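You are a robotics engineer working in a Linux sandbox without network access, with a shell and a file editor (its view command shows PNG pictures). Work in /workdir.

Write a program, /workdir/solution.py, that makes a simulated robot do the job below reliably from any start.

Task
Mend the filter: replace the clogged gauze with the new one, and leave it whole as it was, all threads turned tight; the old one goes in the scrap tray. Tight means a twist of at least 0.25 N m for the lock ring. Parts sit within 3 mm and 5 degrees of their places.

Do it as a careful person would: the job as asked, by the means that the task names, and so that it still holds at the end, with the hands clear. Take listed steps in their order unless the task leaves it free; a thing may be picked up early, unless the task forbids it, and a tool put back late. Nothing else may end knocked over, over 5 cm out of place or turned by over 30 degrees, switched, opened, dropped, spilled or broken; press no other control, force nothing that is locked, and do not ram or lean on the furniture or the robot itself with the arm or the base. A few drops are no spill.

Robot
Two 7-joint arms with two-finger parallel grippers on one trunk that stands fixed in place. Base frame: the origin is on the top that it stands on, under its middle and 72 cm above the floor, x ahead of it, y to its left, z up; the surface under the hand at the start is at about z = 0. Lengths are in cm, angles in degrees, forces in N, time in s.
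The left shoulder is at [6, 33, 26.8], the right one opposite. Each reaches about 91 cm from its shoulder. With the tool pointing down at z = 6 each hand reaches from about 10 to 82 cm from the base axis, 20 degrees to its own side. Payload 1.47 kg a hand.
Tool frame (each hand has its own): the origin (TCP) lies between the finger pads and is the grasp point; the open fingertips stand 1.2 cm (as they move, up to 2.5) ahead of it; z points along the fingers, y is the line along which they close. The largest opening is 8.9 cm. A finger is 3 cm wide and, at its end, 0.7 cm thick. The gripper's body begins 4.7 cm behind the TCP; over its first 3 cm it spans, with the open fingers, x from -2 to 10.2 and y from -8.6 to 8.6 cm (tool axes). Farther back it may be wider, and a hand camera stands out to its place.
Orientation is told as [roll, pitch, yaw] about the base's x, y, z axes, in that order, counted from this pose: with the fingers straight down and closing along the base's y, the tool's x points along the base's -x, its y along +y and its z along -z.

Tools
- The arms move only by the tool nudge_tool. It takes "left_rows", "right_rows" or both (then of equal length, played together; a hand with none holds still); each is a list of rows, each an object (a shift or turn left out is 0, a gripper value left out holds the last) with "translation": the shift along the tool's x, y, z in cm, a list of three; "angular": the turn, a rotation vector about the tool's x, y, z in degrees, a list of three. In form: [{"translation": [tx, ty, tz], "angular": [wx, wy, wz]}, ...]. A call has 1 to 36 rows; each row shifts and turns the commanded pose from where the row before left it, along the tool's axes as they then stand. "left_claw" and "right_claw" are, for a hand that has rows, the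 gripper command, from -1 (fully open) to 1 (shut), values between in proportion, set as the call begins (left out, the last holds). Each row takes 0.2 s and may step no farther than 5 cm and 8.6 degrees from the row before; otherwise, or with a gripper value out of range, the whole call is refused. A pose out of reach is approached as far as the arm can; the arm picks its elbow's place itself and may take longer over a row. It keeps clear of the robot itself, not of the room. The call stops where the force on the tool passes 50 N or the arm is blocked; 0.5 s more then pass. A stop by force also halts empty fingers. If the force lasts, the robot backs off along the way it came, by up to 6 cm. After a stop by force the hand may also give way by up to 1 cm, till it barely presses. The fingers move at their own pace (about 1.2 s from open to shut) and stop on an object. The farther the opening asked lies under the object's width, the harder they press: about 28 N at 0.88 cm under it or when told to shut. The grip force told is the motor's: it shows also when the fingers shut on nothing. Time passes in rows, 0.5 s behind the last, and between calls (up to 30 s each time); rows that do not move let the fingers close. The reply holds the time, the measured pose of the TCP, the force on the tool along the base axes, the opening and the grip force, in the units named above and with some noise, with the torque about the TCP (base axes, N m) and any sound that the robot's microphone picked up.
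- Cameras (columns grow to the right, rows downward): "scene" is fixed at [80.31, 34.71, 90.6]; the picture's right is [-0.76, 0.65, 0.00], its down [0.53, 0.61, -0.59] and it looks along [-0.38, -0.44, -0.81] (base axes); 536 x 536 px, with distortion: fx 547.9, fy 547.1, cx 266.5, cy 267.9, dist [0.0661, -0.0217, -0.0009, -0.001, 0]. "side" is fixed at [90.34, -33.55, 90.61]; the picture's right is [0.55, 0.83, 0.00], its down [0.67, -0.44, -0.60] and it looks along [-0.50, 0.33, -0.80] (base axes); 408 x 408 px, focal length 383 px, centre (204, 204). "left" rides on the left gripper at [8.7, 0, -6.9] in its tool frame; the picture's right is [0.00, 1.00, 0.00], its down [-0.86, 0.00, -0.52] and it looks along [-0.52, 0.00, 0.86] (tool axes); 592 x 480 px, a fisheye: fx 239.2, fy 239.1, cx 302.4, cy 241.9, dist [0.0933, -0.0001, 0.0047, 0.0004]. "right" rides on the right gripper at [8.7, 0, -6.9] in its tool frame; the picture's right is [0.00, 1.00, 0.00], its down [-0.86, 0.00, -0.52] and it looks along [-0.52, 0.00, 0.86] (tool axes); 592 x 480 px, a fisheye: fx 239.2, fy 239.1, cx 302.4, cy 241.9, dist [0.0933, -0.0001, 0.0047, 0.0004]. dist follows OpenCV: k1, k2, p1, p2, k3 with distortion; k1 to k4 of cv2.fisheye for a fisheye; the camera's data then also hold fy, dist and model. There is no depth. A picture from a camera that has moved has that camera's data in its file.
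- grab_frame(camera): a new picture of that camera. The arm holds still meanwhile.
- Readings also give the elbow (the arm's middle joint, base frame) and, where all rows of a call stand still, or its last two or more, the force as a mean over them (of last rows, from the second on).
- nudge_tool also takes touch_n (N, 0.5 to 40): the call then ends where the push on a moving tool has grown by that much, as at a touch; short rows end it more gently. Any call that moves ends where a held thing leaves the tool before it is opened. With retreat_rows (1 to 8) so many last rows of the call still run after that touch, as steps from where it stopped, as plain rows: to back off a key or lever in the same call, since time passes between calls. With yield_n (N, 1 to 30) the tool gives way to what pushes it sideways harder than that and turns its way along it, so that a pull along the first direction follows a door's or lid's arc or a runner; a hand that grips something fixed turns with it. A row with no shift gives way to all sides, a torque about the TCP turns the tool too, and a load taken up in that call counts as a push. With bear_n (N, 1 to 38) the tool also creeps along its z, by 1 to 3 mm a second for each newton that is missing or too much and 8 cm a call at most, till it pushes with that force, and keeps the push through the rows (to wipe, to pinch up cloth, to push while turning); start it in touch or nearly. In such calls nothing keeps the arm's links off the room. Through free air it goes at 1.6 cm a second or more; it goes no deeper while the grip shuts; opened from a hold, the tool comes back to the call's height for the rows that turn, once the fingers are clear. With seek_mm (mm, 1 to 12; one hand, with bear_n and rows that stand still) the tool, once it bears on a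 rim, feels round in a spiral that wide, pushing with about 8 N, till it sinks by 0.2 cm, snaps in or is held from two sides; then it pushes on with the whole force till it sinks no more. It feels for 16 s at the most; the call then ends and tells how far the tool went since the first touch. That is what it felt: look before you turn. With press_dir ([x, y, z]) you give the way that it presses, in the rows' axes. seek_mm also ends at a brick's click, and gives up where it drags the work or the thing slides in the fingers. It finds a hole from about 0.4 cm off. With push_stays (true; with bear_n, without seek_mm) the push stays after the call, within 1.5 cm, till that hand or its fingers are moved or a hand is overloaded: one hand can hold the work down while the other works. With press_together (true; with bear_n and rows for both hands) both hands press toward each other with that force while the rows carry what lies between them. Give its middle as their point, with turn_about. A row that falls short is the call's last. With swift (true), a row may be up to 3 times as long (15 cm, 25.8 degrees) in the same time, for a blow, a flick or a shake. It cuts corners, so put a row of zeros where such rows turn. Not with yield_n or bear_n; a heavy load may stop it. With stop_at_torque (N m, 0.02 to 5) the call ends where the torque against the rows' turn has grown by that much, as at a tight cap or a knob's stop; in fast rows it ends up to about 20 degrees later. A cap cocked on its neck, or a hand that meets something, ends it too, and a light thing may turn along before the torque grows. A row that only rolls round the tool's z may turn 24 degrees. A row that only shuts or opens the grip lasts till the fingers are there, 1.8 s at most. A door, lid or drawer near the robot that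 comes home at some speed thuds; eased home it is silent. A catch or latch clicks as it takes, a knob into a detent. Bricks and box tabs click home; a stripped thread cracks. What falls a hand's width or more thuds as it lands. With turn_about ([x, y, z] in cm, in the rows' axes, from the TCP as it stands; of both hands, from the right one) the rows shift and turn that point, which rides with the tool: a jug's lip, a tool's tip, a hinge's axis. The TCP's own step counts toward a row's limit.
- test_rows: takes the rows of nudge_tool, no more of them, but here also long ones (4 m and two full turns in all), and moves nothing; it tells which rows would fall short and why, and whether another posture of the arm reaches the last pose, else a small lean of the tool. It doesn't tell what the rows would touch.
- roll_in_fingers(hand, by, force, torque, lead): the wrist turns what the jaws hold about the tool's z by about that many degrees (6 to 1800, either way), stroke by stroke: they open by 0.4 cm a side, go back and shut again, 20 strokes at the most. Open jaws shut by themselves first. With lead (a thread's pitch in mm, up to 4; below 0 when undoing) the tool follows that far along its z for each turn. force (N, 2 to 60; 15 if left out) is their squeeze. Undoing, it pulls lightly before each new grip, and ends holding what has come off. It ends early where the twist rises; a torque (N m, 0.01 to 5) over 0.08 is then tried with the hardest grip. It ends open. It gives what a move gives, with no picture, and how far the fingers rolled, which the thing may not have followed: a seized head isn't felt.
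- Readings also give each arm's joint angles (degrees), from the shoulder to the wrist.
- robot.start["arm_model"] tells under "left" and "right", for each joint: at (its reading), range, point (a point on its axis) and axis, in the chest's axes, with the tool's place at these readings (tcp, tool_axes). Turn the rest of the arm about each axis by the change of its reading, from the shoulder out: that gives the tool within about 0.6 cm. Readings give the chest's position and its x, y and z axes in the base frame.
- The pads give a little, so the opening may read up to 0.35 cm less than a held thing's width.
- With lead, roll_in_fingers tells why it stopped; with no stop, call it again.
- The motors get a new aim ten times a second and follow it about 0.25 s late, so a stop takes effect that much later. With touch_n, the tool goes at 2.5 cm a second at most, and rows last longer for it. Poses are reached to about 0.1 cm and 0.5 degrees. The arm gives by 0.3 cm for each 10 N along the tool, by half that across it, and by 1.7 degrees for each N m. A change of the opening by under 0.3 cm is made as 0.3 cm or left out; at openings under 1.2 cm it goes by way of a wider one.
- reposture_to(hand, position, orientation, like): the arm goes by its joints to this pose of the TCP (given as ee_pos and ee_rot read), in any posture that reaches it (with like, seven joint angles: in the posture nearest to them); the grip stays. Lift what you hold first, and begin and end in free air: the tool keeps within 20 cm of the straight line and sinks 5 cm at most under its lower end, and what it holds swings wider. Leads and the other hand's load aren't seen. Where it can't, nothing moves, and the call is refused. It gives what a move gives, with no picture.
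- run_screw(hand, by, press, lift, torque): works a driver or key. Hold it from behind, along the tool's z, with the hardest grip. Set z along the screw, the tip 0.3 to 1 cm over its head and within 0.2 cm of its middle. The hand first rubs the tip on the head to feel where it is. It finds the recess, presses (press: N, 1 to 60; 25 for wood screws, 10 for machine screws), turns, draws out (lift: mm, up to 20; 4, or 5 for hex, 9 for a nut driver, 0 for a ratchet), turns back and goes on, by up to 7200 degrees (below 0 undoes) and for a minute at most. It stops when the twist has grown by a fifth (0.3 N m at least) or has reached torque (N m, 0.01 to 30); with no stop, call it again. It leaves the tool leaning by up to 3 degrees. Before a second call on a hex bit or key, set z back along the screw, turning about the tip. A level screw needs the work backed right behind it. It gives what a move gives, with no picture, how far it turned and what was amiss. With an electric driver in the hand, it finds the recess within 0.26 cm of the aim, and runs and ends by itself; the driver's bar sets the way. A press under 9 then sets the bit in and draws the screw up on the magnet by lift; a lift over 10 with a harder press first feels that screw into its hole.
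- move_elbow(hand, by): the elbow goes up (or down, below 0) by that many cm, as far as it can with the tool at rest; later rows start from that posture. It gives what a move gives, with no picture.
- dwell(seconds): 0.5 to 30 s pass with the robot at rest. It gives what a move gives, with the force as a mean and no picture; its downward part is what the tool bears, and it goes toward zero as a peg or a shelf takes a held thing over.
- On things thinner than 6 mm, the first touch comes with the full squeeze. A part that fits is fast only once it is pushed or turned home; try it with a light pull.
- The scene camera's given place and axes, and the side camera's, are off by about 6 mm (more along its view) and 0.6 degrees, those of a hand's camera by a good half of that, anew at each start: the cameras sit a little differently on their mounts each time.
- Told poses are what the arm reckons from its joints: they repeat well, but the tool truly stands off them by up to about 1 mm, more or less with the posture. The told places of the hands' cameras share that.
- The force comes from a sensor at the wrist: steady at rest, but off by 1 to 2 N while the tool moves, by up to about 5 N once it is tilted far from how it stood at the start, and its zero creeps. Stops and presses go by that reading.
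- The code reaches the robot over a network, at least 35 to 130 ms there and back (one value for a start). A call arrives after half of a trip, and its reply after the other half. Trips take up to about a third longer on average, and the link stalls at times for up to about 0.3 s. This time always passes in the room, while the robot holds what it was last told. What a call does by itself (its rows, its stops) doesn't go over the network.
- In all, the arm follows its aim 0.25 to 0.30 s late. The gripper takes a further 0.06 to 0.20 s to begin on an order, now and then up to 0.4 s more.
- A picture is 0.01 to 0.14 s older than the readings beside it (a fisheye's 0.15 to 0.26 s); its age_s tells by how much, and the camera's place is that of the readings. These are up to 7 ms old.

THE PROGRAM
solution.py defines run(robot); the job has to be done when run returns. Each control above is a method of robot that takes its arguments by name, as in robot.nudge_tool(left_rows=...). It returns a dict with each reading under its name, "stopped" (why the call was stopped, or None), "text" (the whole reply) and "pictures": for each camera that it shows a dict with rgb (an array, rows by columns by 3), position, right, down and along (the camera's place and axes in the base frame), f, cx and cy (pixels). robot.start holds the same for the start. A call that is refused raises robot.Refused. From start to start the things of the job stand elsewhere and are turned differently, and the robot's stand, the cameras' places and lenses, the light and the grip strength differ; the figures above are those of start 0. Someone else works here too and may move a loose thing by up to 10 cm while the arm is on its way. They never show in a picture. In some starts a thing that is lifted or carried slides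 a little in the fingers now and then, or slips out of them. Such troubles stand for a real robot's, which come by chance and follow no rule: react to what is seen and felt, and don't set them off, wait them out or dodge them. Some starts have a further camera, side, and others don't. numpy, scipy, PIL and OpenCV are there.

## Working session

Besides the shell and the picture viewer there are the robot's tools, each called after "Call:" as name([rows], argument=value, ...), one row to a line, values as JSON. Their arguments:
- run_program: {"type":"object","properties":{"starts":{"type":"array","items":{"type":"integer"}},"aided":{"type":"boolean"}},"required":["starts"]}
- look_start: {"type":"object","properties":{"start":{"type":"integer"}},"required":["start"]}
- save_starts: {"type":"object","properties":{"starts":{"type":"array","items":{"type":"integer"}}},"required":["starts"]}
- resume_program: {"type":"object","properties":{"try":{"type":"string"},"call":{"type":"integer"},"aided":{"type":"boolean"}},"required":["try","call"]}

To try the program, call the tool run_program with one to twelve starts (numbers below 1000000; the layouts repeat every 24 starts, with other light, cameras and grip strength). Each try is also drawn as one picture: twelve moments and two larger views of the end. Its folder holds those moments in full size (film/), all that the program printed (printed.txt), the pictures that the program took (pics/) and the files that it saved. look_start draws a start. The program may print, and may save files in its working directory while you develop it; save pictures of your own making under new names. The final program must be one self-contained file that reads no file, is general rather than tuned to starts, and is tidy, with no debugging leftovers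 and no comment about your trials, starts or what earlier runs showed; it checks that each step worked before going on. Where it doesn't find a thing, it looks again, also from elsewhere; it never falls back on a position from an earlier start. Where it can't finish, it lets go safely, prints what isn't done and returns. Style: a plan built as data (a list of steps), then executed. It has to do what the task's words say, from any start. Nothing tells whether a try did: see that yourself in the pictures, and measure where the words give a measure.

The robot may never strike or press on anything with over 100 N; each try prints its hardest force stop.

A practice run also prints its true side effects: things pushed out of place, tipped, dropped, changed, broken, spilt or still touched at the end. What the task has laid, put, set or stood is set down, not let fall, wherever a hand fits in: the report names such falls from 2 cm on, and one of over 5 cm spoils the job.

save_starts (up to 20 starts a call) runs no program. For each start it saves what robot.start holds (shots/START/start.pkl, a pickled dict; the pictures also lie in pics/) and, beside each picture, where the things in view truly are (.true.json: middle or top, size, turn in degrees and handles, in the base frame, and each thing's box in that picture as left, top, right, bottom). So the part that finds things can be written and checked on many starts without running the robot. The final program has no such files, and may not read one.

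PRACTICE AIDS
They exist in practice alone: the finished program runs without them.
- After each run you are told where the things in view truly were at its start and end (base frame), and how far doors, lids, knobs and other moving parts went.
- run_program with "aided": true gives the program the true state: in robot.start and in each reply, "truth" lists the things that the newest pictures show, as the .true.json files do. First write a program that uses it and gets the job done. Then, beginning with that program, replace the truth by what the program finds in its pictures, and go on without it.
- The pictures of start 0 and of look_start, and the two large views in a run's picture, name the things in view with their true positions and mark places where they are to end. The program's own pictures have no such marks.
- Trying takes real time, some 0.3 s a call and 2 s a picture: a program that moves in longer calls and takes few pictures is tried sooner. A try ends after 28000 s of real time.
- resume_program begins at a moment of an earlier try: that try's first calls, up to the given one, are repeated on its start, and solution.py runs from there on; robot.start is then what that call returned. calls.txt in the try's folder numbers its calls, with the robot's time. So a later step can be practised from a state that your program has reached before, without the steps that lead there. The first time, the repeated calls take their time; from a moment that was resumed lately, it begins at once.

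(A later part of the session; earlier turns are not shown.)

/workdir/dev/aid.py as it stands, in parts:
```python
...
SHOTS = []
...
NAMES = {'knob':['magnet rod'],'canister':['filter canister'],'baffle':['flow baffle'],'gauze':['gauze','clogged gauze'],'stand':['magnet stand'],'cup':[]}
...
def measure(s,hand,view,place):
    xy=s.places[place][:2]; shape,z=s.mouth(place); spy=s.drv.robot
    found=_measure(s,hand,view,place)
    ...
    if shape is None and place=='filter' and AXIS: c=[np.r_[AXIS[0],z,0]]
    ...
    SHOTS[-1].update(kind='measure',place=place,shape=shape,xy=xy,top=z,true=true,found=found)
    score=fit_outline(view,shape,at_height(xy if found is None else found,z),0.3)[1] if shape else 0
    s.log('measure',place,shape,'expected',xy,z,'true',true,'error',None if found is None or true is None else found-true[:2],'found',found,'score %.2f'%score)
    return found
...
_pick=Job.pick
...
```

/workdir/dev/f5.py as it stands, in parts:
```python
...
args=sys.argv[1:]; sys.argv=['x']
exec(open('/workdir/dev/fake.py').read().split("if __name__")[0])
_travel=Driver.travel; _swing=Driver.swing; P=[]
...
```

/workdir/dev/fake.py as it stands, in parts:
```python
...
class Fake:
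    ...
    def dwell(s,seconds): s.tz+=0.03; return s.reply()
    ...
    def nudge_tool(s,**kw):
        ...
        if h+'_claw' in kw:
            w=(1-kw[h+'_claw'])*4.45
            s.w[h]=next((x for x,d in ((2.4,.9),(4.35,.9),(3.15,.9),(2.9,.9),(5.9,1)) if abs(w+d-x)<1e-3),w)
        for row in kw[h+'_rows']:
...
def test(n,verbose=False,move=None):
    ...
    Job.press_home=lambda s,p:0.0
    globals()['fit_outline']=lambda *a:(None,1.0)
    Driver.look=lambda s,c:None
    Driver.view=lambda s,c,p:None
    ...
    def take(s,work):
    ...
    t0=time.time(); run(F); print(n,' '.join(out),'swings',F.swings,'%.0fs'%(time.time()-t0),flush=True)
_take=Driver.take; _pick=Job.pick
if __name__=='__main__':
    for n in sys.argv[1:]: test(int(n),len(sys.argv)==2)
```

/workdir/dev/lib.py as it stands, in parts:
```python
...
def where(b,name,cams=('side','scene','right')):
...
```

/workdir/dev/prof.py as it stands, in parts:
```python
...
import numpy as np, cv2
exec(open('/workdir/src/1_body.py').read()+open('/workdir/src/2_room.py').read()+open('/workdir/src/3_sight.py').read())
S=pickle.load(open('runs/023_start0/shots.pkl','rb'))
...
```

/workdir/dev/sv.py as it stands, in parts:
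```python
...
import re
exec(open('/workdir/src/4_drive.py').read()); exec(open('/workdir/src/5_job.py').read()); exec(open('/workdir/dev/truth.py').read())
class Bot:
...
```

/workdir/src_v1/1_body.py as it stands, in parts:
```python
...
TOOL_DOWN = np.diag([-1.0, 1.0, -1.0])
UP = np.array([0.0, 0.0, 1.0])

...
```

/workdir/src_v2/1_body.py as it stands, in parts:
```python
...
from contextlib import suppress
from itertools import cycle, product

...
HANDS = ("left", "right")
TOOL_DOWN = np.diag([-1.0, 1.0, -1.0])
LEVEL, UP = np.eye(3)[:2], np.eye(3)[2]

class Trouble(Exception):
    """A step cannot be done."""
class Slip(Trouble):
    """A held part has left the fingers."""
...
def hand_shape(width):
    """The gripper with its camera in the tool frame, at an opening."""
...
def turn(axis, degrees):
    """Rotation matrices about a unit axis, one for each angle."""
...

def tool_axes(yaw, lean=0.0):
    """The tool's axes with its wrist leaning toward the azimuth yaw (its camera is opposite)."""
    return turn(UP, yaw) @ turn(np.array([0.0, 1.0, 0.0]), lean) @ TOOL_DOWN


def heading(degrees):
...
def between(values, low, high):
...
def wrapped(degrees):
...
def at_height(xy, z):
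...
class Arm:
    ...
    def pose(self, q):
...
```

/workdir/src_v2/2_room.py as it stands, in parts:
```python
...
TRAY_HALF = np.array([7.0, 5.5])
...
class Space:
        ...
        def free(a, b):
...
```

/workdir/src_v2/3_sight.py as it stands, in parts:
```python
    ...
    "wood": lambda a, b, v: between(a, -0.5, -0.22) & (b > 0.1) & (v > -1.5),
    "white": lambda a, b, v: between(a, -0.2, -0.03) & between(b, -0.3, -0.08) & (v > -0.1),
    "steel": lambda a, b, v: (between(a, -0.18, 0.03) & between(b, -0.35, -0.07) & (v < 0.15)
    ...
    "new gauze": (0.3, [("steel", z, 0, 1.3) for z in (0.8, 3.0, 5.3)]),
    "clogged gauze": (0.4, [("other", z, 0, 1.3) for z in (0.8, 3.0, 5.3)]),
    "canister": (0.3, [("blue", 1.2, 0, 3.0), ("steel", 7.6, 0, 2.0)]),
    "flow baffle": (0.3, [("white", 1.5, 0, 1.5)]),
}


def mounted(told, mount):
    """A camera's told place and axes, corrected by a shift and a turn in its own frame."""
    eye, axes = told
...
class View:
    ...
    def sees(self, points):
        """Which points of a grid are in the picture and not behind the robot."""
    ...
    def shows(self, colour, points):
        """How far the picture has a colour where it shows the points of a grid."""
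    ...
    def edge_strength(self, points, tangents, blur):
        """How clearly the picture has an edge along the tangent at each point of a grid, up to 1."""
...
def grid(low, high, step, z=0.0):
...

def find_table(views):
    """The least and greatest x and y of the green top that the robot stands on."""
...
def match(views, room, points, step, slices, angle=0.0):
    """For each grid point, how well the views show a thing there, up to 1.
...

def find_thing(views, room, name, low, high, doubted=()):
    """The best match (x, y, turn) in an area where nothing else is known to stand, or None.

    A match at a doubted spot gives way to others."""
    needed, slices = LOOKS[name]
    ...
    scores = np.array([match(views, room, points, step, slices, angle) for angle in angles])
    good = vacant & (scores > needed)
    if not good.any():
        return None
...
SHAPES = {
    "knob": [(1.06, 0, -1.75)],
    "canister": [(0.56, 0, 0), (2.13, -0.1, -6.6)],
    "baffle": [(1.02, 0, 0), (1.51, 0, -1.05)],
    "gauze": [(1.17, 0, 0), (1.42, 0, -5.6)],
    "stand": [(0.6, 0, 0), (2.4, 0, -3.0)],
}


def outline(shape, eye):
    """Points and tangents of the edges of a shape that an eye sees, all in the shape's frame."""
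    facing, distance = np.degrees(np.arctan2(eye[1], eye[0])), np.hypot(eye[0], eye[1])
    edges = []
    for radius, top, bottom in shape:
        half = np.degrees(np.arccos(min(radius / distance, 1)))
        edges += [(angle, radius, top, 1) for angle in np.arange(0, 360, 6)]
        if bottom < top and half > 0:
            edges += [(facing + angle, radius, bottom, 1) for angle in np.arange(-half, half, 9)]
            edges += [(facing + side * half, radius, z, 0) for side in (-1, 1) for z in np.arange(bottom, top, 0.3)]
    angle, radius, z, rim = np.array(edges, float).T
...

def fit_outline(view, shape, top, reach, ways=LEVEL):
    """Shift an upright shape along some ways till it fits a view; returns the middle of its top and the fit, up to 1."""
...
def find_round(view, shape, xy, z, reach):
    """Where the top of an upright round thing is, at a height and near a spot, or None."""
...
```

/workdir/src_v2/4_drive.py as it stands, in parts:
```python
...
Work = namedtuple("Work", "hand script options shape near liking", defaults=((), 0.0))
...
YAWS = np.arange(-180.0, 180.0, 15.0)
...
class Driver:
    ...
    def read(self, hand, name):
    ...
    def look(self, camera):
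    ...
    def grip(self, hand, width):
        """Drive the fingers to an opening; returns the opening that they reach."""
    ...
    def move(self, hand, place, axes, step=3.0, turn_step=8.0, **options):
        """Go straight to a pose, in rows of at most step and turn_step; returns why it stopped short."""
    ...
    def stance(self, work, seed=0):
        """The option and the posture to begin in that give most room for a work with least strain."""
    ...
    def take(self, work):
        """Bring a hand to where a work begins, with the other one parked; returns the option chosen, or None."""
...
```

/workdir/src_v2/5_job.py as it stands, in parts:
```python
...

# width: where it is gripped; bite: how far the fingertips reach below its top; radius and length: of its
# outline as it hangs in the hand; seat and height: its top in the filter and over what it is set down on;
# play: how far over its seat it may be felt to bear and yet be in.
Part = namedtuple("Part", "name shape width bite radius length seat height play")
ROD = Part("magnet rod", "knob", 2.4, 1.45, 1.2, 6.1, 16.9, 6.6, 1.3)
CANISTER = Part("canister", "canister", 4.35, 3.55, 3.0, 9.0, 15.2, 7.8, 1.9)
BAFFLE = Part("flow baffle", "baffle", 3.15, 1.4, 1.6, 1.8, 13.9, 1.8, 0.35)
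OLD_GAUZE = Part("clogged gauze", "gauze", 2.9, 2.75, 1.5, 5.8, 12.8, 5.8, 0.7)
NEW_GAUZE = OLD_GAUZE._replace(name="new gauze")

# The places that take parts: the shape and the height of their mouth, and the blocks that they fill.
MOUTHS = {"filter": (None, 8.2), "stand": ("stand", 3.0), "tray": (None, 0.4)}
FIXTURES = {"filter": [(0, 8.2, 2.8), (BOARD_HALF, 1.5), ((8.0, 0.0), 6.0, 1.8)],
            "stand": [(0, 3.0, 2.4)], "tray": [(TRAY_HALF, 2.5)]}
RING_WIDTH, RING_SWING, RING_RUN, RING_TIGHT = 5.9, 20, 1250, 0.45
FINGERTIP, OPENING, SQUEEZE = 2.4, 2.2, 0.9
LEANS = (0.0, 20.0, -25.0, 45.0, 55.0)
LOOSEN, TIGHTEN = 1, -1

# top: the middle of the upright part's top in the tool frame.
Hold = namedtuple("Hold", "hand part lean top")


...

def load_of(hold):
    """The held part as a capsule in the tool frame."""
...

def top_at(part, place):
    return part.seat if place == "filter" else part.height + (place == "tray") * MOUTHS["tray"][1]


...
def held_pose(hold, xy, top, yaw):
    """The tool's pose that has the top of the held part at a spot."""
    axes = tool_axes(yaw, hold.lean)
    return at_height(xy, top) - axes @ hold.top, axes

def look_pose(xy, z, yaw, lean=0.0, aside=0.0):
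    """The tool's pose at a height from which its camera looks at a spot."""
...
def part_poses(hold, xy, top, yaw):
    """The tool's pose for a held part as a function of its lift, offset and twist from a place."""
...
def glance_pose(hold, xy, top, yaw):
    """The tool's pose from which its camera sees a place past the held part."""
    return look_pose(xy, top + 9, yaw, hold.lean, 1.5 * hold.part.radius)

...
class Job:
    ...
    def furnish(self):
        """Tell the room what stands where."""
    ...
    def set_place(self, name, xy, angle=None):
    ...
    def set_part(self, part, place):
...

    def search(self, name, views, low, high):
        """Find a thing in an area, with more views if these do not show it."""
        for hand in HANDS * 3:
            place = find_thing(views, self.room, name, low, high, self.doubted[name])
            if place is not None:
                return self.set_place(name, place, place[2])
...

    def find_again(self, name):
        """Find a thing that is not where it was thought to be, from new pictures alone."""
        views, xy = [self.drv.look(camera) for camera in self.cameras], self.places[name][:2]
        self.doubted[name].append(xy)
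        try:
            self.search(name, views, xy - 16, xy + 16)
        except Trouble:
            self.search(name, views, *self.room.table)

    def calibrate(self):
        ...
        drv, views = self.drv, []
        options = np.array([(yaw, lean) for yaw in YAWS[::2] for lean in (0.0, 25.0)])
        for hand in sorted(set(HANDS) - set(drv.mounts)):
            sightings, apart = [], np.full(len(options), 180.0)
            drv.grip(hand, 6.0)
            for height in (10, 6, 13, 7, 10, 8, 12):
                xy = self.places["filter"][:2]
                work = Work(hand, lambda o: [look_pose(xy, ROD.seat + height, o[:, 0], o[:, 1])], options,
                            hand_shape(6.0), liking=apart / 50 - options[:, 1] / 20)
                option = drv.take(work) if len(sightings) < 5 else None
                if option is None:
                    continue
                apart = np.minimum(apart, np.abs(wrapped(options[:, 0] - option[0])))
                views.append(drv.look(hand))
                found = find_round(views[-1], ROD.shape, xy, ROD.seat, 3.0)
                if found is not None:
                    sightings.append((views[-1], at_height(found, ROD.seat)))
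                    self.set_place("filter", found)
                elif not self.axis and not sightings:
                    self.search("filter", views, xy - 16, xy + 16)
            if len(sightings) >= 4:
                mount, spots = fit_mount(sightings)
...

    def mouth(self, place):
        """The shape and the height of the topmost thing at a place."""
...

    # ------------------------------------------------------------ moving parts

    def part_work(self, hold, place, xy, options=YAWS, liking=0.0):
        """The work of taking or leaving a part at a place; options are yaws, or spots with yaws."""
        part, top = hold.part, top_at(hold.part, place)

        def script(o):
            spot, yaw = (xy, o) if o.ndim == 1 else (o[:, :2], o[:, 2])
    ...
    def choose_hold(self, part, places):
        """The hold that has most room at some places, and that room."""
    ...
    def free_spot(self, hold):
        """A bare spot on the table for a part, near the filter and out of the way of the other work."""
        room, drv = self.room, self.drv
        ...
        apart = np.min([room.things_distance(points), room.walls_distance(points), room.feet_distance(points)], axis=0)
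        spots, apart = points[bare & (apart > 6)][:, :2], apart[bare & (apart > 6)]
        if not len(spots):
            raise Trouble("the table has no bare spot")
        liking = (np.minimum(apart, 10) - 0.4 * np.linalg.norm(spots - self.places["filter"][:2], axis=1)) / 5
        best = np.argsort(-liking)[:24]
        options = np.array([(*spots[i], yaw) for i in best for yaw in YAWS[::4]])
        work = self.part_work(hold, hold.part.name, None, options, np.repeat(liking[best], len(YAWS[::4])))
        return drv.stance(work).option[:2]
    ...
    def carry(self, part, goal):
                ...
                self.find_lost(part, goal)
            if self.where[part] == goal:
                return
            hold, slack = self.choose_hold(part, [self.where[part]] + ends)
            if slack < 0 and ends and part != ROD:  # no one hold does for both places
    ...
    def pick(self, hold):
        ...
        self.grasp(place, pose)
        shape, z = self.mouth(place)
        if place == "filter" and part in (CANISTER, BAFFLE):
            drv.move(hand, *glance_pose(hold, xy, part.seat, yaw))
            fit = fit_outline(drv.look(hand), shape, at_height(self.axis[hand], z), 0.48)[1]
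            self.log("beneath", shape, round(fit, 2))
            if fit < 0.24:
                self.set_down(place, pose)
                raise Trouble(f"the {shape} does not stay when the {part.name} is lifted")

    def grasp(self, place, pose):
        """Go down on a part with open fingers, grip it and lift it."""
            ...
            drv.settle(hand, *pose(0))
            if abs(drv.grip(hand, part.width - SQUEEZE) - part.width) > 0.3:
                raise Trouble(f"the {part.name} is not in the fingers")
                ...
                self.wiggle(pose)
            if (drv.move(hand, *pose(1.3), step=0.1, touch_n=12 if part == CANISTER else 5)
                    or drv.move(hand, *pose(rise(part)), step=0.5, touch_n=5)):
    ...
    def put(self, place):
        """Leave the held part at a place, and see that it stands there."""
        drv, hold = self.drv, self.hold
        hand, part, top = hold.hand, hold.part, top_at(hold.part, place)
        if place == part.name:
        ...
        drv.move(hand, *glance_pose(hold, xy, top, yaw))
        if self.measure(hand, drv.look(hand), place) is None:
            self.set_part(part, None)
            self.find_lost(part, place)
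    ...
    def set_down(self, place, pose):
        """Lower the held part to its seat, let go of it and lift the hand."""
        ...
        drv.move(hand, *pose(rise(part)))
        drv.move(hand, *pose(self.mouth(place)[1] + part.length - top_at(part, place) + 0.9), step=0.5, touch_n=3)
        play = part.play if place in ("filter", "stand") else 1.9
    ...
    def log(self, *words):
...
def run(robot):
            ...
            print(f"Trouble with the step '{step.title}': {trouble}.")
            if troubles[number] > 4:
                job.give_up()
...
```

```bash
cd /workdir; python3 - <<'E'
def sub(p,pairs):
    s=open(p).read()
    for a,b in pairs:
        assert s.count(a)==1,(p,s.count(a),a)
        s=s.replace(a,b)
    open(p,'w').write(s)
sub('src/1_body.py',[
("LEVEL, UP = np.eye(3)[:2], np.eye(3)[2]","UP = np.array([0.0, 0.0, 1.0])"),
('''def tool_axes(yaw, lean=0.0):
    """The tool's axes with its wrist leaning toward the azimuth yaw (its camera is opposite)."""
    return turn(UP, yaw) @ turn(np.array([0.0, 1.0, 0.0]), lean) @ TOOL_DOWN
''','''def tipped(azimuth, tilt):
    """The axes of a thing whose top is tipped toward an azimuth."""
    return turn(UP, azimuth) @ turn(np.array([0.0, 1.0, 0.0]), tilt)


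def tool_axes(yaw, lean=0.0):
    """The tool's axes with its wrist leaning toward the azimuth yaw (its camera is opposite)."""
    return tipped(yaw, lean) @ TOOL_DOWN
'''),
("from itertools import cycle, product","from itertools import chain, cycle, islice"),
])
s=open('src/3_sight.py').read()
i=s.index('def fit_outline')
s=s[:i]+'''def best_shift(views, solid, place, axes, span, step, blur):
    """The level shift of a solid that fits some views best: that fit, up to 1, and its place."""
    places, fits = place + grid((-span, -span), (span + 1e-6, span + 1e-6), step).reshape(-1, 3), 0.0
    for view in views:
        points, tangents = outline(solid, (view.eye - place) @ axes)
        fits += view.edge_strength(places[:, None] + points @ axes.T, tangents @ axes.T, blur).mean(1) / len(views)
    return fits.max(), places[fits.argmax()]


def fit_upright(view, shape, top, reach):
    """How well an upright shape near a place fits a view, and where the middle of its top is then."""
    for span, step, blur in ((reach, 0.12, 1.6), (0.36, 0.06, 1.0), (0.1, 0.02, 0.8)):
        fit, top = best_shift([view], SHAPES[shape], top, np.eye(3), span, step, blur)
    return fit, top


def fit_rest(views, shape, xy, tilt):
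    """The best fit of a part that rests on the table near a spot at a tilt, which may point any way."""
    half = RESTS[shape][0]
    solid = [(radius, top + half, bottom + half) for radius, top, bottom in SHAPES[shape] + UNDERSIDES[shape]]
    middle, azimuth = at_height(xy, RESTS[shape][tilt]), 0.0
    for span, step, blur, swings in ((4.5, 0.3, 3.0, range(0, 360, 10)), (0.48, 0.12, 1.6, range(-9, 10, 3)),
                                     (0.16, 0.04, 1.0, range(-2, 3))):
        fits = {azimuth + swing: best_shift(views, solid, middle, tipped(azimuth + swing, tilt), span, step, blur)
                for swing in (swings if tilt % 180 else [0])}
        azimuth, (fit, middle) = max(fits.items(), key=lambda item: item[1][0])
    return Rest(fit, middle, azimuth, tilt)
'''
open('src/3_sight.py','w').write(s)
sub('src/3_sight.py',[
('''    "white": lambda''','''    "rust": lambda a, b, v: between(a, -0.85, -0.33) & (b > 0) & (v < -0.5),
    "white": lambda'''),
('''    "clogged gauze": (0.4, [("other", z, 0, 1.3) for z in (0.8, 3.0, 5.3)]),
''','''    "clogged gauze": (0.3, [("rust", z, 0, 1.3) for z in (0.8, 3.0, 5.3)]),
    "magnet rod": (0.3, [("red", 5.3, 0, 1.1)]),
'''),
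('''    "flow baffle": (0.3, [("white", 1.5, 0, 1.5)]),
}
''','''    "flow baffle": (0.3, [("white", 1.5, 0, 1.5)]),
}
FALLEN_LOOKS = {"new gauze": [("steel", 1.5, 0, 1.3)], "clogged gauze": [("rust", 1.5, 0, 1.3)],
                "magnet rod": [("red", 1.3, 0, 1.1)], "canister": [("blue", 3.0, 0, 1.8)],
                "flow baffle": [("white", 1.5, 0, 1.1)]}
'''),
('''def find_thing(views, room, name, low, high, doubted=()):
    """The best match (x, y, turn) in an area where nothing else is known to stand, or None.

    A match at a doubted spot gives way to others."""''','''def find_thing(views, room, name, low, high, doubted=(), lost=False):
    """The best match (x, y, turn) in an area where nothing else is known to stand, or None.

    A match at a doubted spot gives way to others; a lost part may have fallen over."""'''),
('''    good = vacant & (scores > needed)
''','''    if lost:
        scores = np.maximum(scores, match(views, room, points, step, FALLEN_LOOKS[name]))
    good = vacant & (scores > needed)
'''),
('''    "stand": [(0.6, 0, 0), (2.4, 0, -3.0)],
}
''','''    "stand": [(0.6, 0, 0), (2.4, 0, -3.0)],
}
# What more a part shows on the bare table, and the height of its middle at each tilt that it can rest at there.
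UNDERSIDES = {"knob": [(0.5, -1.75, -6.1)], "canister": [(2.93, -6.1, -8.4)],
              "baffle": [(1.1, -1.05, -1.8)], "gauze": [(1.17, -5.8, -5.8)]}
RESTS = {"knob": {0: 3.05, 81: 1.0}, "canister": {0: 3.9, 98: 2.7},
         "baffle": {0: 0.9, 90: 1.56, 180: 0.9}, "gauze": {0: 2.9, 90: 1.45}}
Rest = namedtuple("Rest", "fit middle azimuth tilt")
'''),
('''        if bottom < top and half > 0:
            edges += [(facing + angle, radius, bottom, 1) for angle in np.arange(-half, half, 9)]
''','''        if bottom < top:
            shown = half if eye[2] > bottom else 180
            edges += [(facing + angle, radius, bottom, 1) for angle in np.arange(-shown, shown, 9)]
        if half > 0:
'''),
])
sub('src/5_job.py',[
('''# width: where it is gripped; bite: how far the fingertips reach below its top; radius and length: of its
# outline as it hangs in the hand; seat and height: its top in the filter and over what it is set down on;
# play: how far over its seat it may be felt to bear and yet be in.
Part = namedtuple("Part", "name shape width bite radius length seat height play")
ROD = Part("magnet rod", "knob", 2.4, 1.45, 1.2, 6.1, 16.9, 6.6, 1.3)
CANISTER = Part("canister", "canister", 4.35, 3.55, 3.0, 9.0, 15.2, 7.8, 1.9)
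BAFFLE = Part("flow baffle", "baffle", 3.15, 1.4, 1.6, 1.8, 13.9, 1.8, 0.35)
OLD_GAUZE = Part("clogged gauze", "gauze", 2.9, 2.75, 1.5, 5.8, 12.8, 5.8, 0.7)
''','''# width: where it is gripped; bite: how far the fingertips reach below its top; radius and length: of its
# outline as it hangs in the hand; seat: the height of its top in the filter; play: how far over its seat it
# may be felt to bear and yet be in; pull: the force that it may take to come free.
Part = namedtuple("Part", "name shape width bite radius length seat play pull")
ROD = Part("magnet rod", "knob", 2.38, 1.45, 1.2, 6.1, 16.9, 1.3, 5)
CANISTER = Part("canister", "canister", 4.32, 3.55, 3.0, 9.0, 15.2, 1.9, 12)
BAFFLE = Part("flow baffle", "baffle", 3.14, 1.4, 1.6, 1.8, 13.9, 0.35, 5)
OLD_GAUZE = Part("clogged gauze", "gauze", 2.88, 2.75, 1.5, 5.8, 12.8, 0.7, 5)
'''),
('''# The places that take parts: the shape and the height of their mouth, and the blocks that they fill.
MOUTHS = {"filter": (None, 8.2), "stand": ("stand", 3.0), "tray": (None, 0.4)}
''','''# The places that take parts: the height and the shape of their mouth, their floor, and the blocks that they fill.
MOUTHS = {"filter": (8.2, None), "stand": (3.0, "stand"), "tray": (0.4, None)}
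FLOORS = {"stand": 0.5, "tray": 0.4}
'''),
("FINGERTIP, OPENING, SQUEEZE = 2.4, 2.2, 0.9","FINGERTIP, OPENING, SQUEEZE = 2.4, 2.2, 0.7"),
('''# top: the middle of the upright part's top in the tool frame.
Hold = namedtuple("Hold", "hand part lean top")
''','''# lean: of the tool while the part is upright; top: the middle of the part's top in the tool frame;
# tilt: how far the part is tipped away from the wrist where it is taken or left.
Hold = namedtuple("Hold", "hand part lean top tilt", defaults=(0,))
'''),
('''def load_of(hold):''','''def righting_hold(hand, part, tilt):
    """The hold that takes a fallen part with room for the hand to tip it back by a quarter turn."""
    lean, edge = 65.0, (-1.1, 0, FINGERTIP)
    if tilt == 180:
        return Hold(hand, part, lean - 180, edge - 0.55 * tool_axes(0.0, lean)[2], -180)
    return Hold(hand, part, lean, edge + (part.bite - 0.35) * tool_axes(0.0, lean)[2], tilt)


def load_of(hold):'''),
('''def top_at(part, place):
    return part.seat if place == "filter" else part.height + (place == "tray") * MOUTHS["tray"][1]
''','''def top_at(part, place, tilt=0):
    """The height of the middle of a part's top at a place."""
    rests = RESTS[part.shape]
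    return part.seat if place == "filter" else FLOORS.get(place, 0) + rests[abs(tilt)] + rests[0] * heading(tilt)[0]
'''),
('''    axes = tool_axes(yaw, hold.lean)
    return at_height(xy, top) - axes''','''    axes = tool_axes(yaw, hold.lean - hold.tilt)
    return at_height(xy, top) - axes'''),
("look_pose(xy, top + 9, yaw, hold.lean, 1.5","look_pose(xy, top + 9, yaw, hold.lean - hold.tilt, 1.5"),
('''    def search(self, name, views, low, high):
        """Find a thing in an area, with more views if these do not show it."""
        for hand in HANDS * 3:
            place = find_thing(views, self.room, name, low, high, self.doubted[name])
''','''    def search(self, name, views, low, high, lost=False):
        """Find a thing in an area, with more views if these do not show it."""
        for hand in HANDS * 3:
            place = find_thing(views, self.room, name, low, high, self.doubted[name], lost)
'''),
('''    def find_again(self, name):
        """Find a thing that is not where it was thought to be, from new pictures alone."""
        views, xy = [self.drv.look(camera) for camera in self.cameras], self.places[name][:2]
        self.doubted[name].append(xy)
        try:
            self.search(name, views, xy - 16, xy + 16)
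        except Trouble:
            self.search(name, views, *self.room.table)
''','''    def find_again(self, name, xy):
        """Find a thing near a spot or else anywhere, from new pictures alone."""
        views, lost = [self.drv.look(camera) for camera in self.cameras], name not in FIXTURES
        try:
            self.search(name, views, xy - 20, xy + 20, lost)
        except Trouble:
            self.search(name, views, *self.room.table, lost)

    def circle(self, hand, name, z):
        """Yield close views of a place from ever other sides."""
        options = np.array([(yaw, lean) for yaw in YAWS[::2] for lean in (0.0, 25.0)])
        apart = np.full(len(options), 180.0)
        self.drv.grip(hand, 6.0)
        for height in (10, 6, 13, 7, 10, 8, 12):
            xy = self.places[name][:2]
            option = self.drv.take(Work(hand, lambda o: [look_pose(xy, z + height, o[:, 0], o[:, 1])], options,
                                        hand_shape(6.0), liking=apart / 50 - options[:, 1] / 20))
            if option is not None:
                apart = np.minimum(apart, np.abs(wrapped(options[:, 0] - option[0])))
                yield self.drv.look(hand)
'''),
('''        options = np.array([(yaw, lean) for yaw in YAWS[::2] for lean in (0.0, 25.0)])
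        for hand in sorted(set(HANDS) - set(drv.mounts)):
            sightings, apart = [], np.full(len(options), 180.0)
            drv.grip(hand, 6.0)
            for height in (10, 6, 13, 7, 10, 8, 12):
                xy = self.places["filter"][:2]
                work = Work(hand, lambda o: [look_pose(xy, ROD.seat + height, o[:, 0], o[:, 1])], options,
                            hand_shape(6.0), liking=apart / 50 - options[:, 1] / 20)
                option = drv.take(work) if len(sightings) < 5 else None
                if option is None:
                    continue
                apart = np.minimum(apart, np.abs(wrapped(options[:, 0] - option[0])))
                views.append(drv.look(hand))
                found = find_round(views[-1], ROD.shape, xy, ROD.seat, 3.0)
                if found is not None:
                    sightings.append((views[-1], at_height(found, ROD.seat)))
                    self.set_place("filter", found)
                elif not self.axis and not sightings:
                    self.search("filter", views, xy - 16, xy + 16)
''','''        for hand in sorted(set(HANDS) - set(drv.mounts)):
            sightings = []
            for view in self.circle(hand, "filter", ROD.seat):
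                views.append(view)
                xy = self.places["filter"][:2]
                fit, top = fit_upright(view, ROD.shape, at_height(xy, ROD.seat), 3.0)
                if fit > GOOD_FIT:
                    sightings.append((view, top))
                    self.set_place("filter", top)
                elif not self.axis and not sightings:
                    self.search("filter", views, xy - 16, xy + 16)
                if len(sightings) == 5:
                    break
'''),
("LOOSEN, TIGHTEN = 1, -1\n","LOOSEN, TIGHTEN = 1, -1\nGOOD_FIT = 0.3\n"),
])
s=open('src/5_job.py').read()
i=s.index('    def mouth(self'); j=s.index('    # ------------------------------------------------------------ moving parts')
s=s[:i]+'''    def stack(self, place):
        """The heights and the shapes of what is at a place, from the top down to its mouth."""
        tops = [(top_at(part, place), part.shape) for part, at in self.where.items() if at == place]
        return sorted(tops, reverse=True) + [MOUTHS.get(place, (0.0, None))]

    def measure(self, hand, view, place):
        """Where a hand's close view shows the topmost thing at a place to be, or None."""
        xy, stack = self.places[place][:2], self.stack(place)
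        if place == "tray":
            found = find_thing([view], self.room, place, xy - 16, xy + 16)
            if found is None or len(stack) > 1 and share_of(view, "rust", found, TRAY_HALF, 1.5) < 0.03:
                return None
            return found[:2]
        fits = [fit_upright(view, shape, at_height(xy, z), 0.48 if place == "filter" else 3.0)
                for z, shape in stack[:1 + (place == "filter")] if shape]
        if fits:
            return fits[0][1][:2] if fits[0][0] >= max(GOOD_FIT, fits[-1][0]) else None
        if place == "filter":
            return self.axis[hand]
        return xy if share_of(view, "other", self.places[place], (3.0, 3.0), 0.0) < 0.2 else None

    def visit(self, place, work_at):
        """Bring a hand to where a work at a place begins; returns the option chosen and the measured spot."""
        for _ in range(4):
            work, expected = work_at(self.places[place][:2]), self.places[place][:2]
            option = self.drv.take(work)
            if option is None:
                self.doubt(place)
                raise Trouble(f"the {work.hand} arm has no room at the {place}")
            found = self.measure(work.hand, self.drv.look(work.hand), place)
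            if found is None:
                self.doubt(place)
            else:
                if place != "filter":
                    self.set_place(place, found)
                if np.linalg.norm(found - expected) < 1.5:
                    return option, found
            self.drv.varied = True
        raise Trouble(f"the {place} is not seen as it should be")

    def doubt(self, place):
        """Take it that a loose thing is not at its place, or that a spot of the table is not bare."""
        if place == "filter":
            return
        xy, parts = self.places[place][:2], [part for part, at in self.where.items() if at == place]
        if place in FIXTURES:
            self.doubted[place].append(xy)
            return self.find_again(place, xy)
        if parts:
            self.set_part(parts[0], None)
        else:
            self.strays.append(self.places[place])
            self.furnish()
        raise Trouble(f"the spot for the {place} is not as it was thought to be")

    def find_lost(self, part, goal):
        """Find a part that has left the fingers or its spot: where it came from, at its goal, or on the table."""
        drv, hand = self.drv, self.hold.hand
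        place, axes = drv.pose(hand)
        drv.move(hand, place + np.clip(26 - place[2], 0, 9) * UP, axes, step=1.0)
        drv.grip(hand, part.width + OPENING)
        for name in [name for name in FIXTURES if name in (self.origin, goal)]:
            self.set_part(part, name)
            work = self.part_work(self.choose_hold(part, [name])[0], name, self.places[name][:2])
            if drv.take(work) is not None and self.measure(work.hand, drv.look(work.hand), name) is not None:
                return
            self.set_part(part, None)
        self.find_again(part.name, place[:2])
        xy = self.places[part.name][:2]
        views = list(islice(chain(*(self.circle(h, part.name, 7.0) for h in drv.mounts)), 3))
        rest = max((fit_rest(views, part.shape, xy, tilt) for tilt in RESTS[part.shape] if views),
                   key=lambda rest: rest.fit, default=None)
        self.log("rest", part.name, xy, rest)
        if rest is None or rest.fit < 0.2:
            self.doubted[part.name].append(xy)
            raise Trouble(f"the {part.name} is not found")
        self.set_place(part.name, rest.middle)
        self.set_part(part, part.name)
        if rest.tilt:
            self.stand_up(part, rest)

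    def stand_up(self, part, rest):
        """Take a part that has fallen over, tip it back and set it on a bare spot."""
        drv, choices = self.drv, []
        for hand in drv.mounts:
            for azimuth in rest.azimuth + np.array([0, 180] if part.shape == "gauze" else [0]):
                hold = righting_hold(hand, part, rest.tilt)
                top = rest.middle + RESTS[part.shape][0] * tipped(azimuth, rest.tilt)[:, 2]
                yaws = YAWS if rest.tilt == 180 else np.array([azimuth + 180])
                choices.append((hold, top, self.part_work(hold, part.name, top[:2], yaws)))
        hold, top, work = max(choices, key=lambda choice: drv.stance(choice[2]).score)
        self.hold, self.origin, self.last_hand = hold, part.name, hold.hand
        drv.grip(hold.hand, part.width + OPENING)
        yaw = drv.take(work)
        self.set_part(part, None)
        if yaw is None:
            raise Trouble(f"no arm has room at the fallen {part.name}")
        self.grasp(None, part_poses(hold, top[:2], top[2], yaw))
        self.hold = hold._replace(tilt=-90 if rest.tilt == 180 else 0)
        self.put(part.name)

'''+s[j:]
open('src/5_job.py','w').write(s)
sub('src/5_job.py',[
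("part, top = hold.part, top_at(hold.part, place)\n\n        def script","part, top = hold.part, top_at(hold.part, place, hold.tilt)\n\n        def script"),
('''        spots, apart = points[bare & (apart > 6)][:, :2], apart[bare & (apart > 6)]
        if not len(spots):
            raise Trouble("the table has no bare spot")
        liking = (np.minimum(apart, 10) - 0.4 * np.linalg.norm(spots - self.places["filter"][:2], axis=1)) / 5
''','''        spots, apart = points[bare & (apart > 6)][:, :2], apart[bare & (apart > 6)]
        if not len(spots):
            raise Trouble("the table has no bare spot")
        inside = np.minimum(spots - room.table[0], room.table[1] - spots).min(1)
        away = np.linalg.norm(spots - self.places["filter"][:2], axis=1)
        liking = (np.minimum(apart, 10) + 0.5 * np.minimum(inside, 16) - 0.4 * away) / 5
'''),
('''"""A bare spot on the table for a part, near the filter and out of the way of the other work."""''','''"""A bare spot on the table for a part: near the filter, but away from other things and from the edge."""'''),
('''            if self.where[part] == goal:
                return
''','''            if self.where[part] == goal != "filter":
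                return
'''),
('''        shape, z = self.mouth(place)
        if place == "filter" and part in (CANISTER, BAFFLE):
            drv.move(hand, *glance_pose(hold, xy, part.seat, yaw))
            fit = fit_outline(drv.look(hand), shape, at_height(self.axis[hand], z), 0.48)[1]
            self.log("beneath", shape, round(fit, 2))
            if fit < 0.24:
                self.set_down(place, pose)
                raise Trouble(f"the {shape} does not stay when the {part.name} is lifted")
''','''        if place == "filter" and part in (CANISTER, BAFFLE):
            drv.move(hand, *glance_pose(hold, xy, part.seat, yaw))
            if self.measure(hand, drv.look(hand), place) is None:
                self.set_down(place, pose)
                raise Trouble(f"what is under the {part.name} does not stay when it is lifted")
'''),
("- part.width) > 0.3:","- part.width) > 0.2:"),
("touch_n=12 if part == CANISTER else 5)","touch_n=part.pull)"),
("hand, part, top = hold.hand, hold.part, top_at(hold.part, place)","hand, part, top = hold.hand, hold.part, top_at(hold.part, place, hold.tilt)"),
("        if self.measure(hand, drv.look(hand), place) is None:\n            self.set_part(part, None)","        if hold.tilt or self.measure(hand, drv.look(hand), place) is None:\n            self.set_part(part, None)"),
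("pose(self.mouth(place)[1] + part.length","pose(self.stack(place)[0][0] + part.length"),
])
sub('src/3_sight.py',[
('''def find_table(views):''','''def share_of(view, colour, place, half, z):
    """How much of a level rectangle at a place (x, y, turn) shows a colour."""
    points = grid(np.negative(half), half, 0.5, z) @ turn(UP, place[2]).T + (place[0], place[1], 0)
    return (view.shows(colour, points) * view.sees(points)).mean()


def find_table(views):'''),
])
E
sed -n '/^def outline/,/^def best_shift/p' src/3_sight.py; sh dev/build.sh
```

```text
def outline(shape, eye):
    """Points and tangents of the edges of a shape that an eye sees, all in the shape's frame."""
    facing, distance = np.degrees(np.arctan2(eye[1], eye[0])), np.hypot(eye[0], eye[1])
    edges = []
    for radius, top, bottom in shape:
        half = np.degrees(np.arccos(min(radius / distance, 1)))
        edges += [(angle, radius, top, 1) for angle in np.arange(0, 360, 6)]
        if bottom < top:
            shown = half if eye[2] > bottom else 180
            edges += [(facing + angle, radius, bottom, 1) for angle in np.arange(-shown, shown, 9)]
        if half > 0:
            edges += [(facing + side * half, radius, z, 0) for side in (-1, 1) for z in np.arange(bottom, top, 0.3)]
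    angle, radius, z, rim = np.array(edges, float).T
    points = np.c_[radius[:, None] * heading(angle), z]
    tangents = np.c_[rim[:, None] * heading(angle + 90), 1 - rim]
    rays = points + np.linspace(0.01, 0.6, 60)[:, None, None] * (eye - points)
    hidden = sum(between(rays[..., 2], bottom, top) & (np.hypot(rays[..., 0], rays[..., 1]) < radius - 0.02)
                 for radius, top, bottom in shape).any(0)
    return points[~hidden], tangents[~hidden]


def best_shift(views, solid, place, axes, span, step, blur):
```

```bash
cd /workdir; cat > dev/ed.py <<'E'
def sub(p,pairs):
    p='/workdir/'+p; s=open(p).read()
    for a,b in pairs:
        assert s.count(a)==1,(p,s.count(a),a)
        s=s.replace(a,b)
    open(p,'w').write(s)
E
python3 - <<'E'
exec(open('dev/ed.py').read())
sub('src/5_job.py',[
('''            self.set_part(part, None)
            self.find_lost(part, place)
            if self.where[part] != place:
                raise Trouble(f"the {part.name} is not where it was put")
''','''            self.set_part(part, None)
            raise Trouble(f"the {part.name} is not seen upright where it was put")
'''),
("TRAY_HALF, 1.5) < 0.03","TRAY_HALF, 1.5) < 0.02"),
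("troubles[number] > 4","troubles[number] > 6"),
])
sub('dev/aid.py',[
("shape,z=s.mouth(place)","z,shape=s.stack(place)[0]"),
("score=fit_outline(view,shape,at_height(xy if found is None else found,z),0.3)[1] if shape else 0","score=fit_upright(view,shape,at_height(xy if found is None else found,z),0.3)[0] if shape else 0"),
("""_pick=Job.pick
def pick(s,hold):
    s.log('hold',hold.hand,hold.part.name,hold.lean); HOLD[hold.hand]=hold
    _pick(s,hold)
Job.pick=pick
""","""_grasp=Job.grasp
def grasp(s,place,pose):
    hold=s.hold; s.log('hold',hold.hand,hold.part.name,hold.lean,hold.tilt); HOLD[hold.hand]=hold
    _grasp(s,place,pose)
Job.grasp=grasp
_fr=fit_rest
def fit_rest(views,shape,xy,tilt):
    t0=time.process_time(); r=_fr(views,shape,xy,tilt)
    SHOTS[-1].update(kind='rest',shape=shape,xy=xy,count=len(views))
    log('   rest',shape,'tilt',tilt,'fit %.2f'%r.fit,r.middle,r.azimuth,'cpu %.0f'%(time.process_time()-t0),[(t['centre'],t['tilt']) for t in SHOTS[-1]['truth'] if t['name'] in NAMES[shape]]); return r
"""),
])
sub('dev/fake.py',[
("((2.4,.9),(4.35,.9),(3.15,.9),(2.9,.9),(5.9,1))","((2.38,.7),(4.32,.7),(3.14,.7),(2.88,.7),(5.9,1))"),
("    globals()['fit_outline']=lambda *a:(None,1.0)\n",""),
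])
E
cat > dev/y2.py <<'E'

# practice for the recovery: each part is let fall over once, from close over a bare spot
RNG=np.random.default_rng(int(abs(time.time()*1000))%100000)
DONE=set(); _put=Job.put
def put(s,place):
    drv,hold=s.drv,s.hold; hand,part=hold.hand,hold.part
    if part in DONE: return _put(s,place)
    DONE.add(part)
    s.set_place(part.name,s.free_spot(hold),0.0)
    yaw,xy=s.visit(part.name,lambda xy:s.part_work(hold,part.name,xy))
    p,R=held_pose(hold,xy,top_at(part,part.name)+(5 if part==BAFFLE else 2.0),yaw)
    drv.move(hand,p+4*UP,R)
    lean=55 if part==BAFFLE else 48 if part==CANISTER else 30
    R2=R@turn(np.array([0,1.0,0]),lean)
    drv.move(hand,p,R2,step=0.5,touch_n=3)
    drv.load[hand]=[]; drv.grip(hand,8.0); drv.robot.dwell(seconds=3)
    s.log('LET FALL',part.name)
    raise Slip('practice')
Job.put=put
E
cat dev/aid.py dev/y2.py > /tmp/x.py; sh dev/build.sh /tmp/x.py; python3 dev/fake.py 0 17
```

```text
The filter is mended.
0 | | | r4.2 r2.6* | r3.2 | r4.4 | r4.5 r2.6 | r4.6 r3.2 | r4.9 r7.3 | r2.0 r3.1 | r3.2 r4.6 | r2.6 r4.4 | r4.4 | r2.8 | r2.6* r4.1 | swings 37 11s
The filter is mended.
17 | | | L55 l4.9 l0.8** | l3.5* | r2.7 | r3.1 r3.8 | r3.1 r2.9 | l1.4* l3.2 | L20 l2.0 l4.2 | r2.9 r3.1 | r3.8 r3.1 | r2.7 | r3.4* | L55 l0.8** l4.9 | swings 78 18s
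```

Call:
run_program(starts=[2,7], aided=true)

```text
start 2: the program ran to its end; ended at 1028 s after 617 calls; force stops 0; side effects: none; picture: runs/049_start2/film.png
truly, at the start (base frame, cm): gauze middle [39.8, -47.0, 2.9], turned -76.0 degrees; filter canister middle [41.0, -15.0, 11.3], turned 90.0 degrees; magnet rod middle [41.0, -15.0, 13.9], turned 90.0 degrees; lock ring middle [41.0, -15.0, 7.3], turned 90.0 degrees; scrap top [42.7, 12.5, 0.4], turned 117.0 degrees; magnet stand middle [37.0, -39.0, 1.5], turned 90.0 degrees; leaflet middle [20.9, 0.8, 13.3], turned 95.0 degrees; scrap tray middle [42.7, 12.5, 1.3], turned 117.0 degrees
truly, at the end (base frame, cm): gauze middle [39.8, -47.0, 2.9], turned -76.0 degrees; flow baffle middle [47.8, -0.7, 0.9], turned 93.0 degrees; filter canister middle [46.1, -31.3, 3.9], turned -155.0 degrees; magnet rod middle [37.1, -39.1, 3.6], turned 76.0 degrees; lock ring middle [46.0, -31.3, 1.2], turned 168.0 degrees; clogged gauze middle [37.9, -30.2, 1.5], turned 94.0 degrees; scrap top [42.7, 12.5, 0.4], turned 117.0 degrees
Trouble with the step 'put the magnet rod in its stand': practice.
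Trouble with the step 'set the canister and ring aside': practice.
SLID inhand canister lean 65.0 off [-0.07  0.01 -0.05] tilt 3 width 4.24 force 17.0 call 338
Trouble with the step 'set the flow baffle aside': practice.
Trouble with the step 'put the clogged gauze in the scrap tray': practice.
Trouble with the step 'put the clogged gauze in the scrap tray': no arm has room at the fallen clogged gauze.
Trouble with the step 'put the clogged gauze in the scrap tray': no arm has room at the fallen clogged gauze.
Trouble with the step 'put the clogged gauze in the scrap tray': no arm has room at the fallen clogged gauze.
Trouble with the step 'put the clogged gauze in the scrap tray': no arm has room at the fallen clogged gauze.
Trouble with the step 'put the clogged gauze in the scrap tray': no arm has room at the fallen clogged gauze.
Trouble with the step 'put the clogged gauze in the scrap tray': no arm has room at the fallen clogged gauze.
Not done: put the clogged gauze in the scrap tray; fit the new gauze; fit the flow baffle; fit the canister and ring; run the lock ring on; tighten the lock ring; fit the magnet rod; take the hands away.
calls 617 t 1028 cpu 81

start 7: the program ran to its end; ended at 608 s after 382 calls; force stops 0; side effects: none; picture: runs/049_start7/film.png
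truly, at the start (base frame, cm): gauze middle [13.3, -3.6, 2.9], turned -60.0 degrees; filter canister middle [16.0, 10.0, 11.3], turned 90.0 degrees; magnet rod middle [16.0, 10.0, 13.9], turned 90.0 degrees; lock ring middle [16.0, 10.0, 7.3], turned 90.0 degrees; scrap top [21.5, 33.7, 0.4], turned 104.0 degrees; scrap tray middle [21.5, 33.7, 1.3], turned 104.0 degrees
truly, at the end (base frame, cm): gauze middle [13.3, -3.6, 2.9], turned -60.0 degrees; flow baffle middle [16.0, 10.0, 13.0], turned 90.0 degrees; filter canister middle [21.4, -8.9, 2.8], turned 20.0 degrees; magnet rod middle [12.0, -14.1, 3.6], turned -146.0 degrees; lock ring middle [21.8, -10.7, 2.9], turned 12.0 degrees; clogged gauze middle [16.0, 10.0, 9.9], turned 90.0 degrees; scrap top [21.5, 33.7, 0.4], turned 104.0 degrees
Trouble with the step 'put the magnet rod in its stand': practice.
Trouble with the step 'set the canister and ring aside': practice.
Trouble with the step 'set the canister and ring aside': the canister is not found.
Trouble with the step 'set the canister and ring aside': the canister is not found.
Trouble with the step 'set the canister and ring aside': no arm has room at the fallen canister.
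Traceback (most recent call last):
  File "solution.py", line 1647, in run
    try: _run(spy)
         ~~~~^^^^^
  File "solution.py", line 1533, in run
    step.action(job, *step.arguments)
    ~~~~~~~~~~~^^^^^^^^^^^^^^^^^^^^^^
  File "solution.py", line 1248, in carry
    self.find_lost(part, goal)
    ~~~~~~~~~~~~~~^^^^^^^^^^^^
  File "solution.py", line 1162, in find_lost
    self.find_again(part.name, place[:2])
    ~~~~~~~~~~~~~~~^^^^^^^^^^^^^^^^^^^^^^
  File "solution.py", line 1052, in find_again
    self.search(name, views, xy - 20, xy + 20, lost)
    ~~~~~~~~~~~^^^^^^^^^^^^^^^^^^^^^^^^^^^^^^^^^^^^^
  File "solution.py", line 1042, in search
    place = find_thing(views, self.room, name, low, high, self.doubted[name], lost)
  File "solution.py", line 551, in find_thing
    scores = np.array([match(views, room, points, step, slices, angle) for angle in angles])
                       ~~~~~^^^^^^^^^^^^^^^^^^^^^^^^^^^^^^^^^^^^^^^^^^
  File "solution.py", line 531, in match
    seen = (view.sees(level) & ~room.hides(view.eye, level)).astype(np.float32)
            ~~~~~~~~~^^^^^^^
  File "solution.py", line 440, in sees
    depth = cv2.remap(self.depth, (self.pixels(points) - 1.5) / 4, None, cv2.INTER_NEAREST)
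cv2.error: OpenCV(4.12.0) /io/opencv/modules/imgproc/src/imgwarp.cpp:1703: error: (-215:Assertion failed) !_map1.empty() in function 'remap'

calls 382 t 608 cpu 45
```

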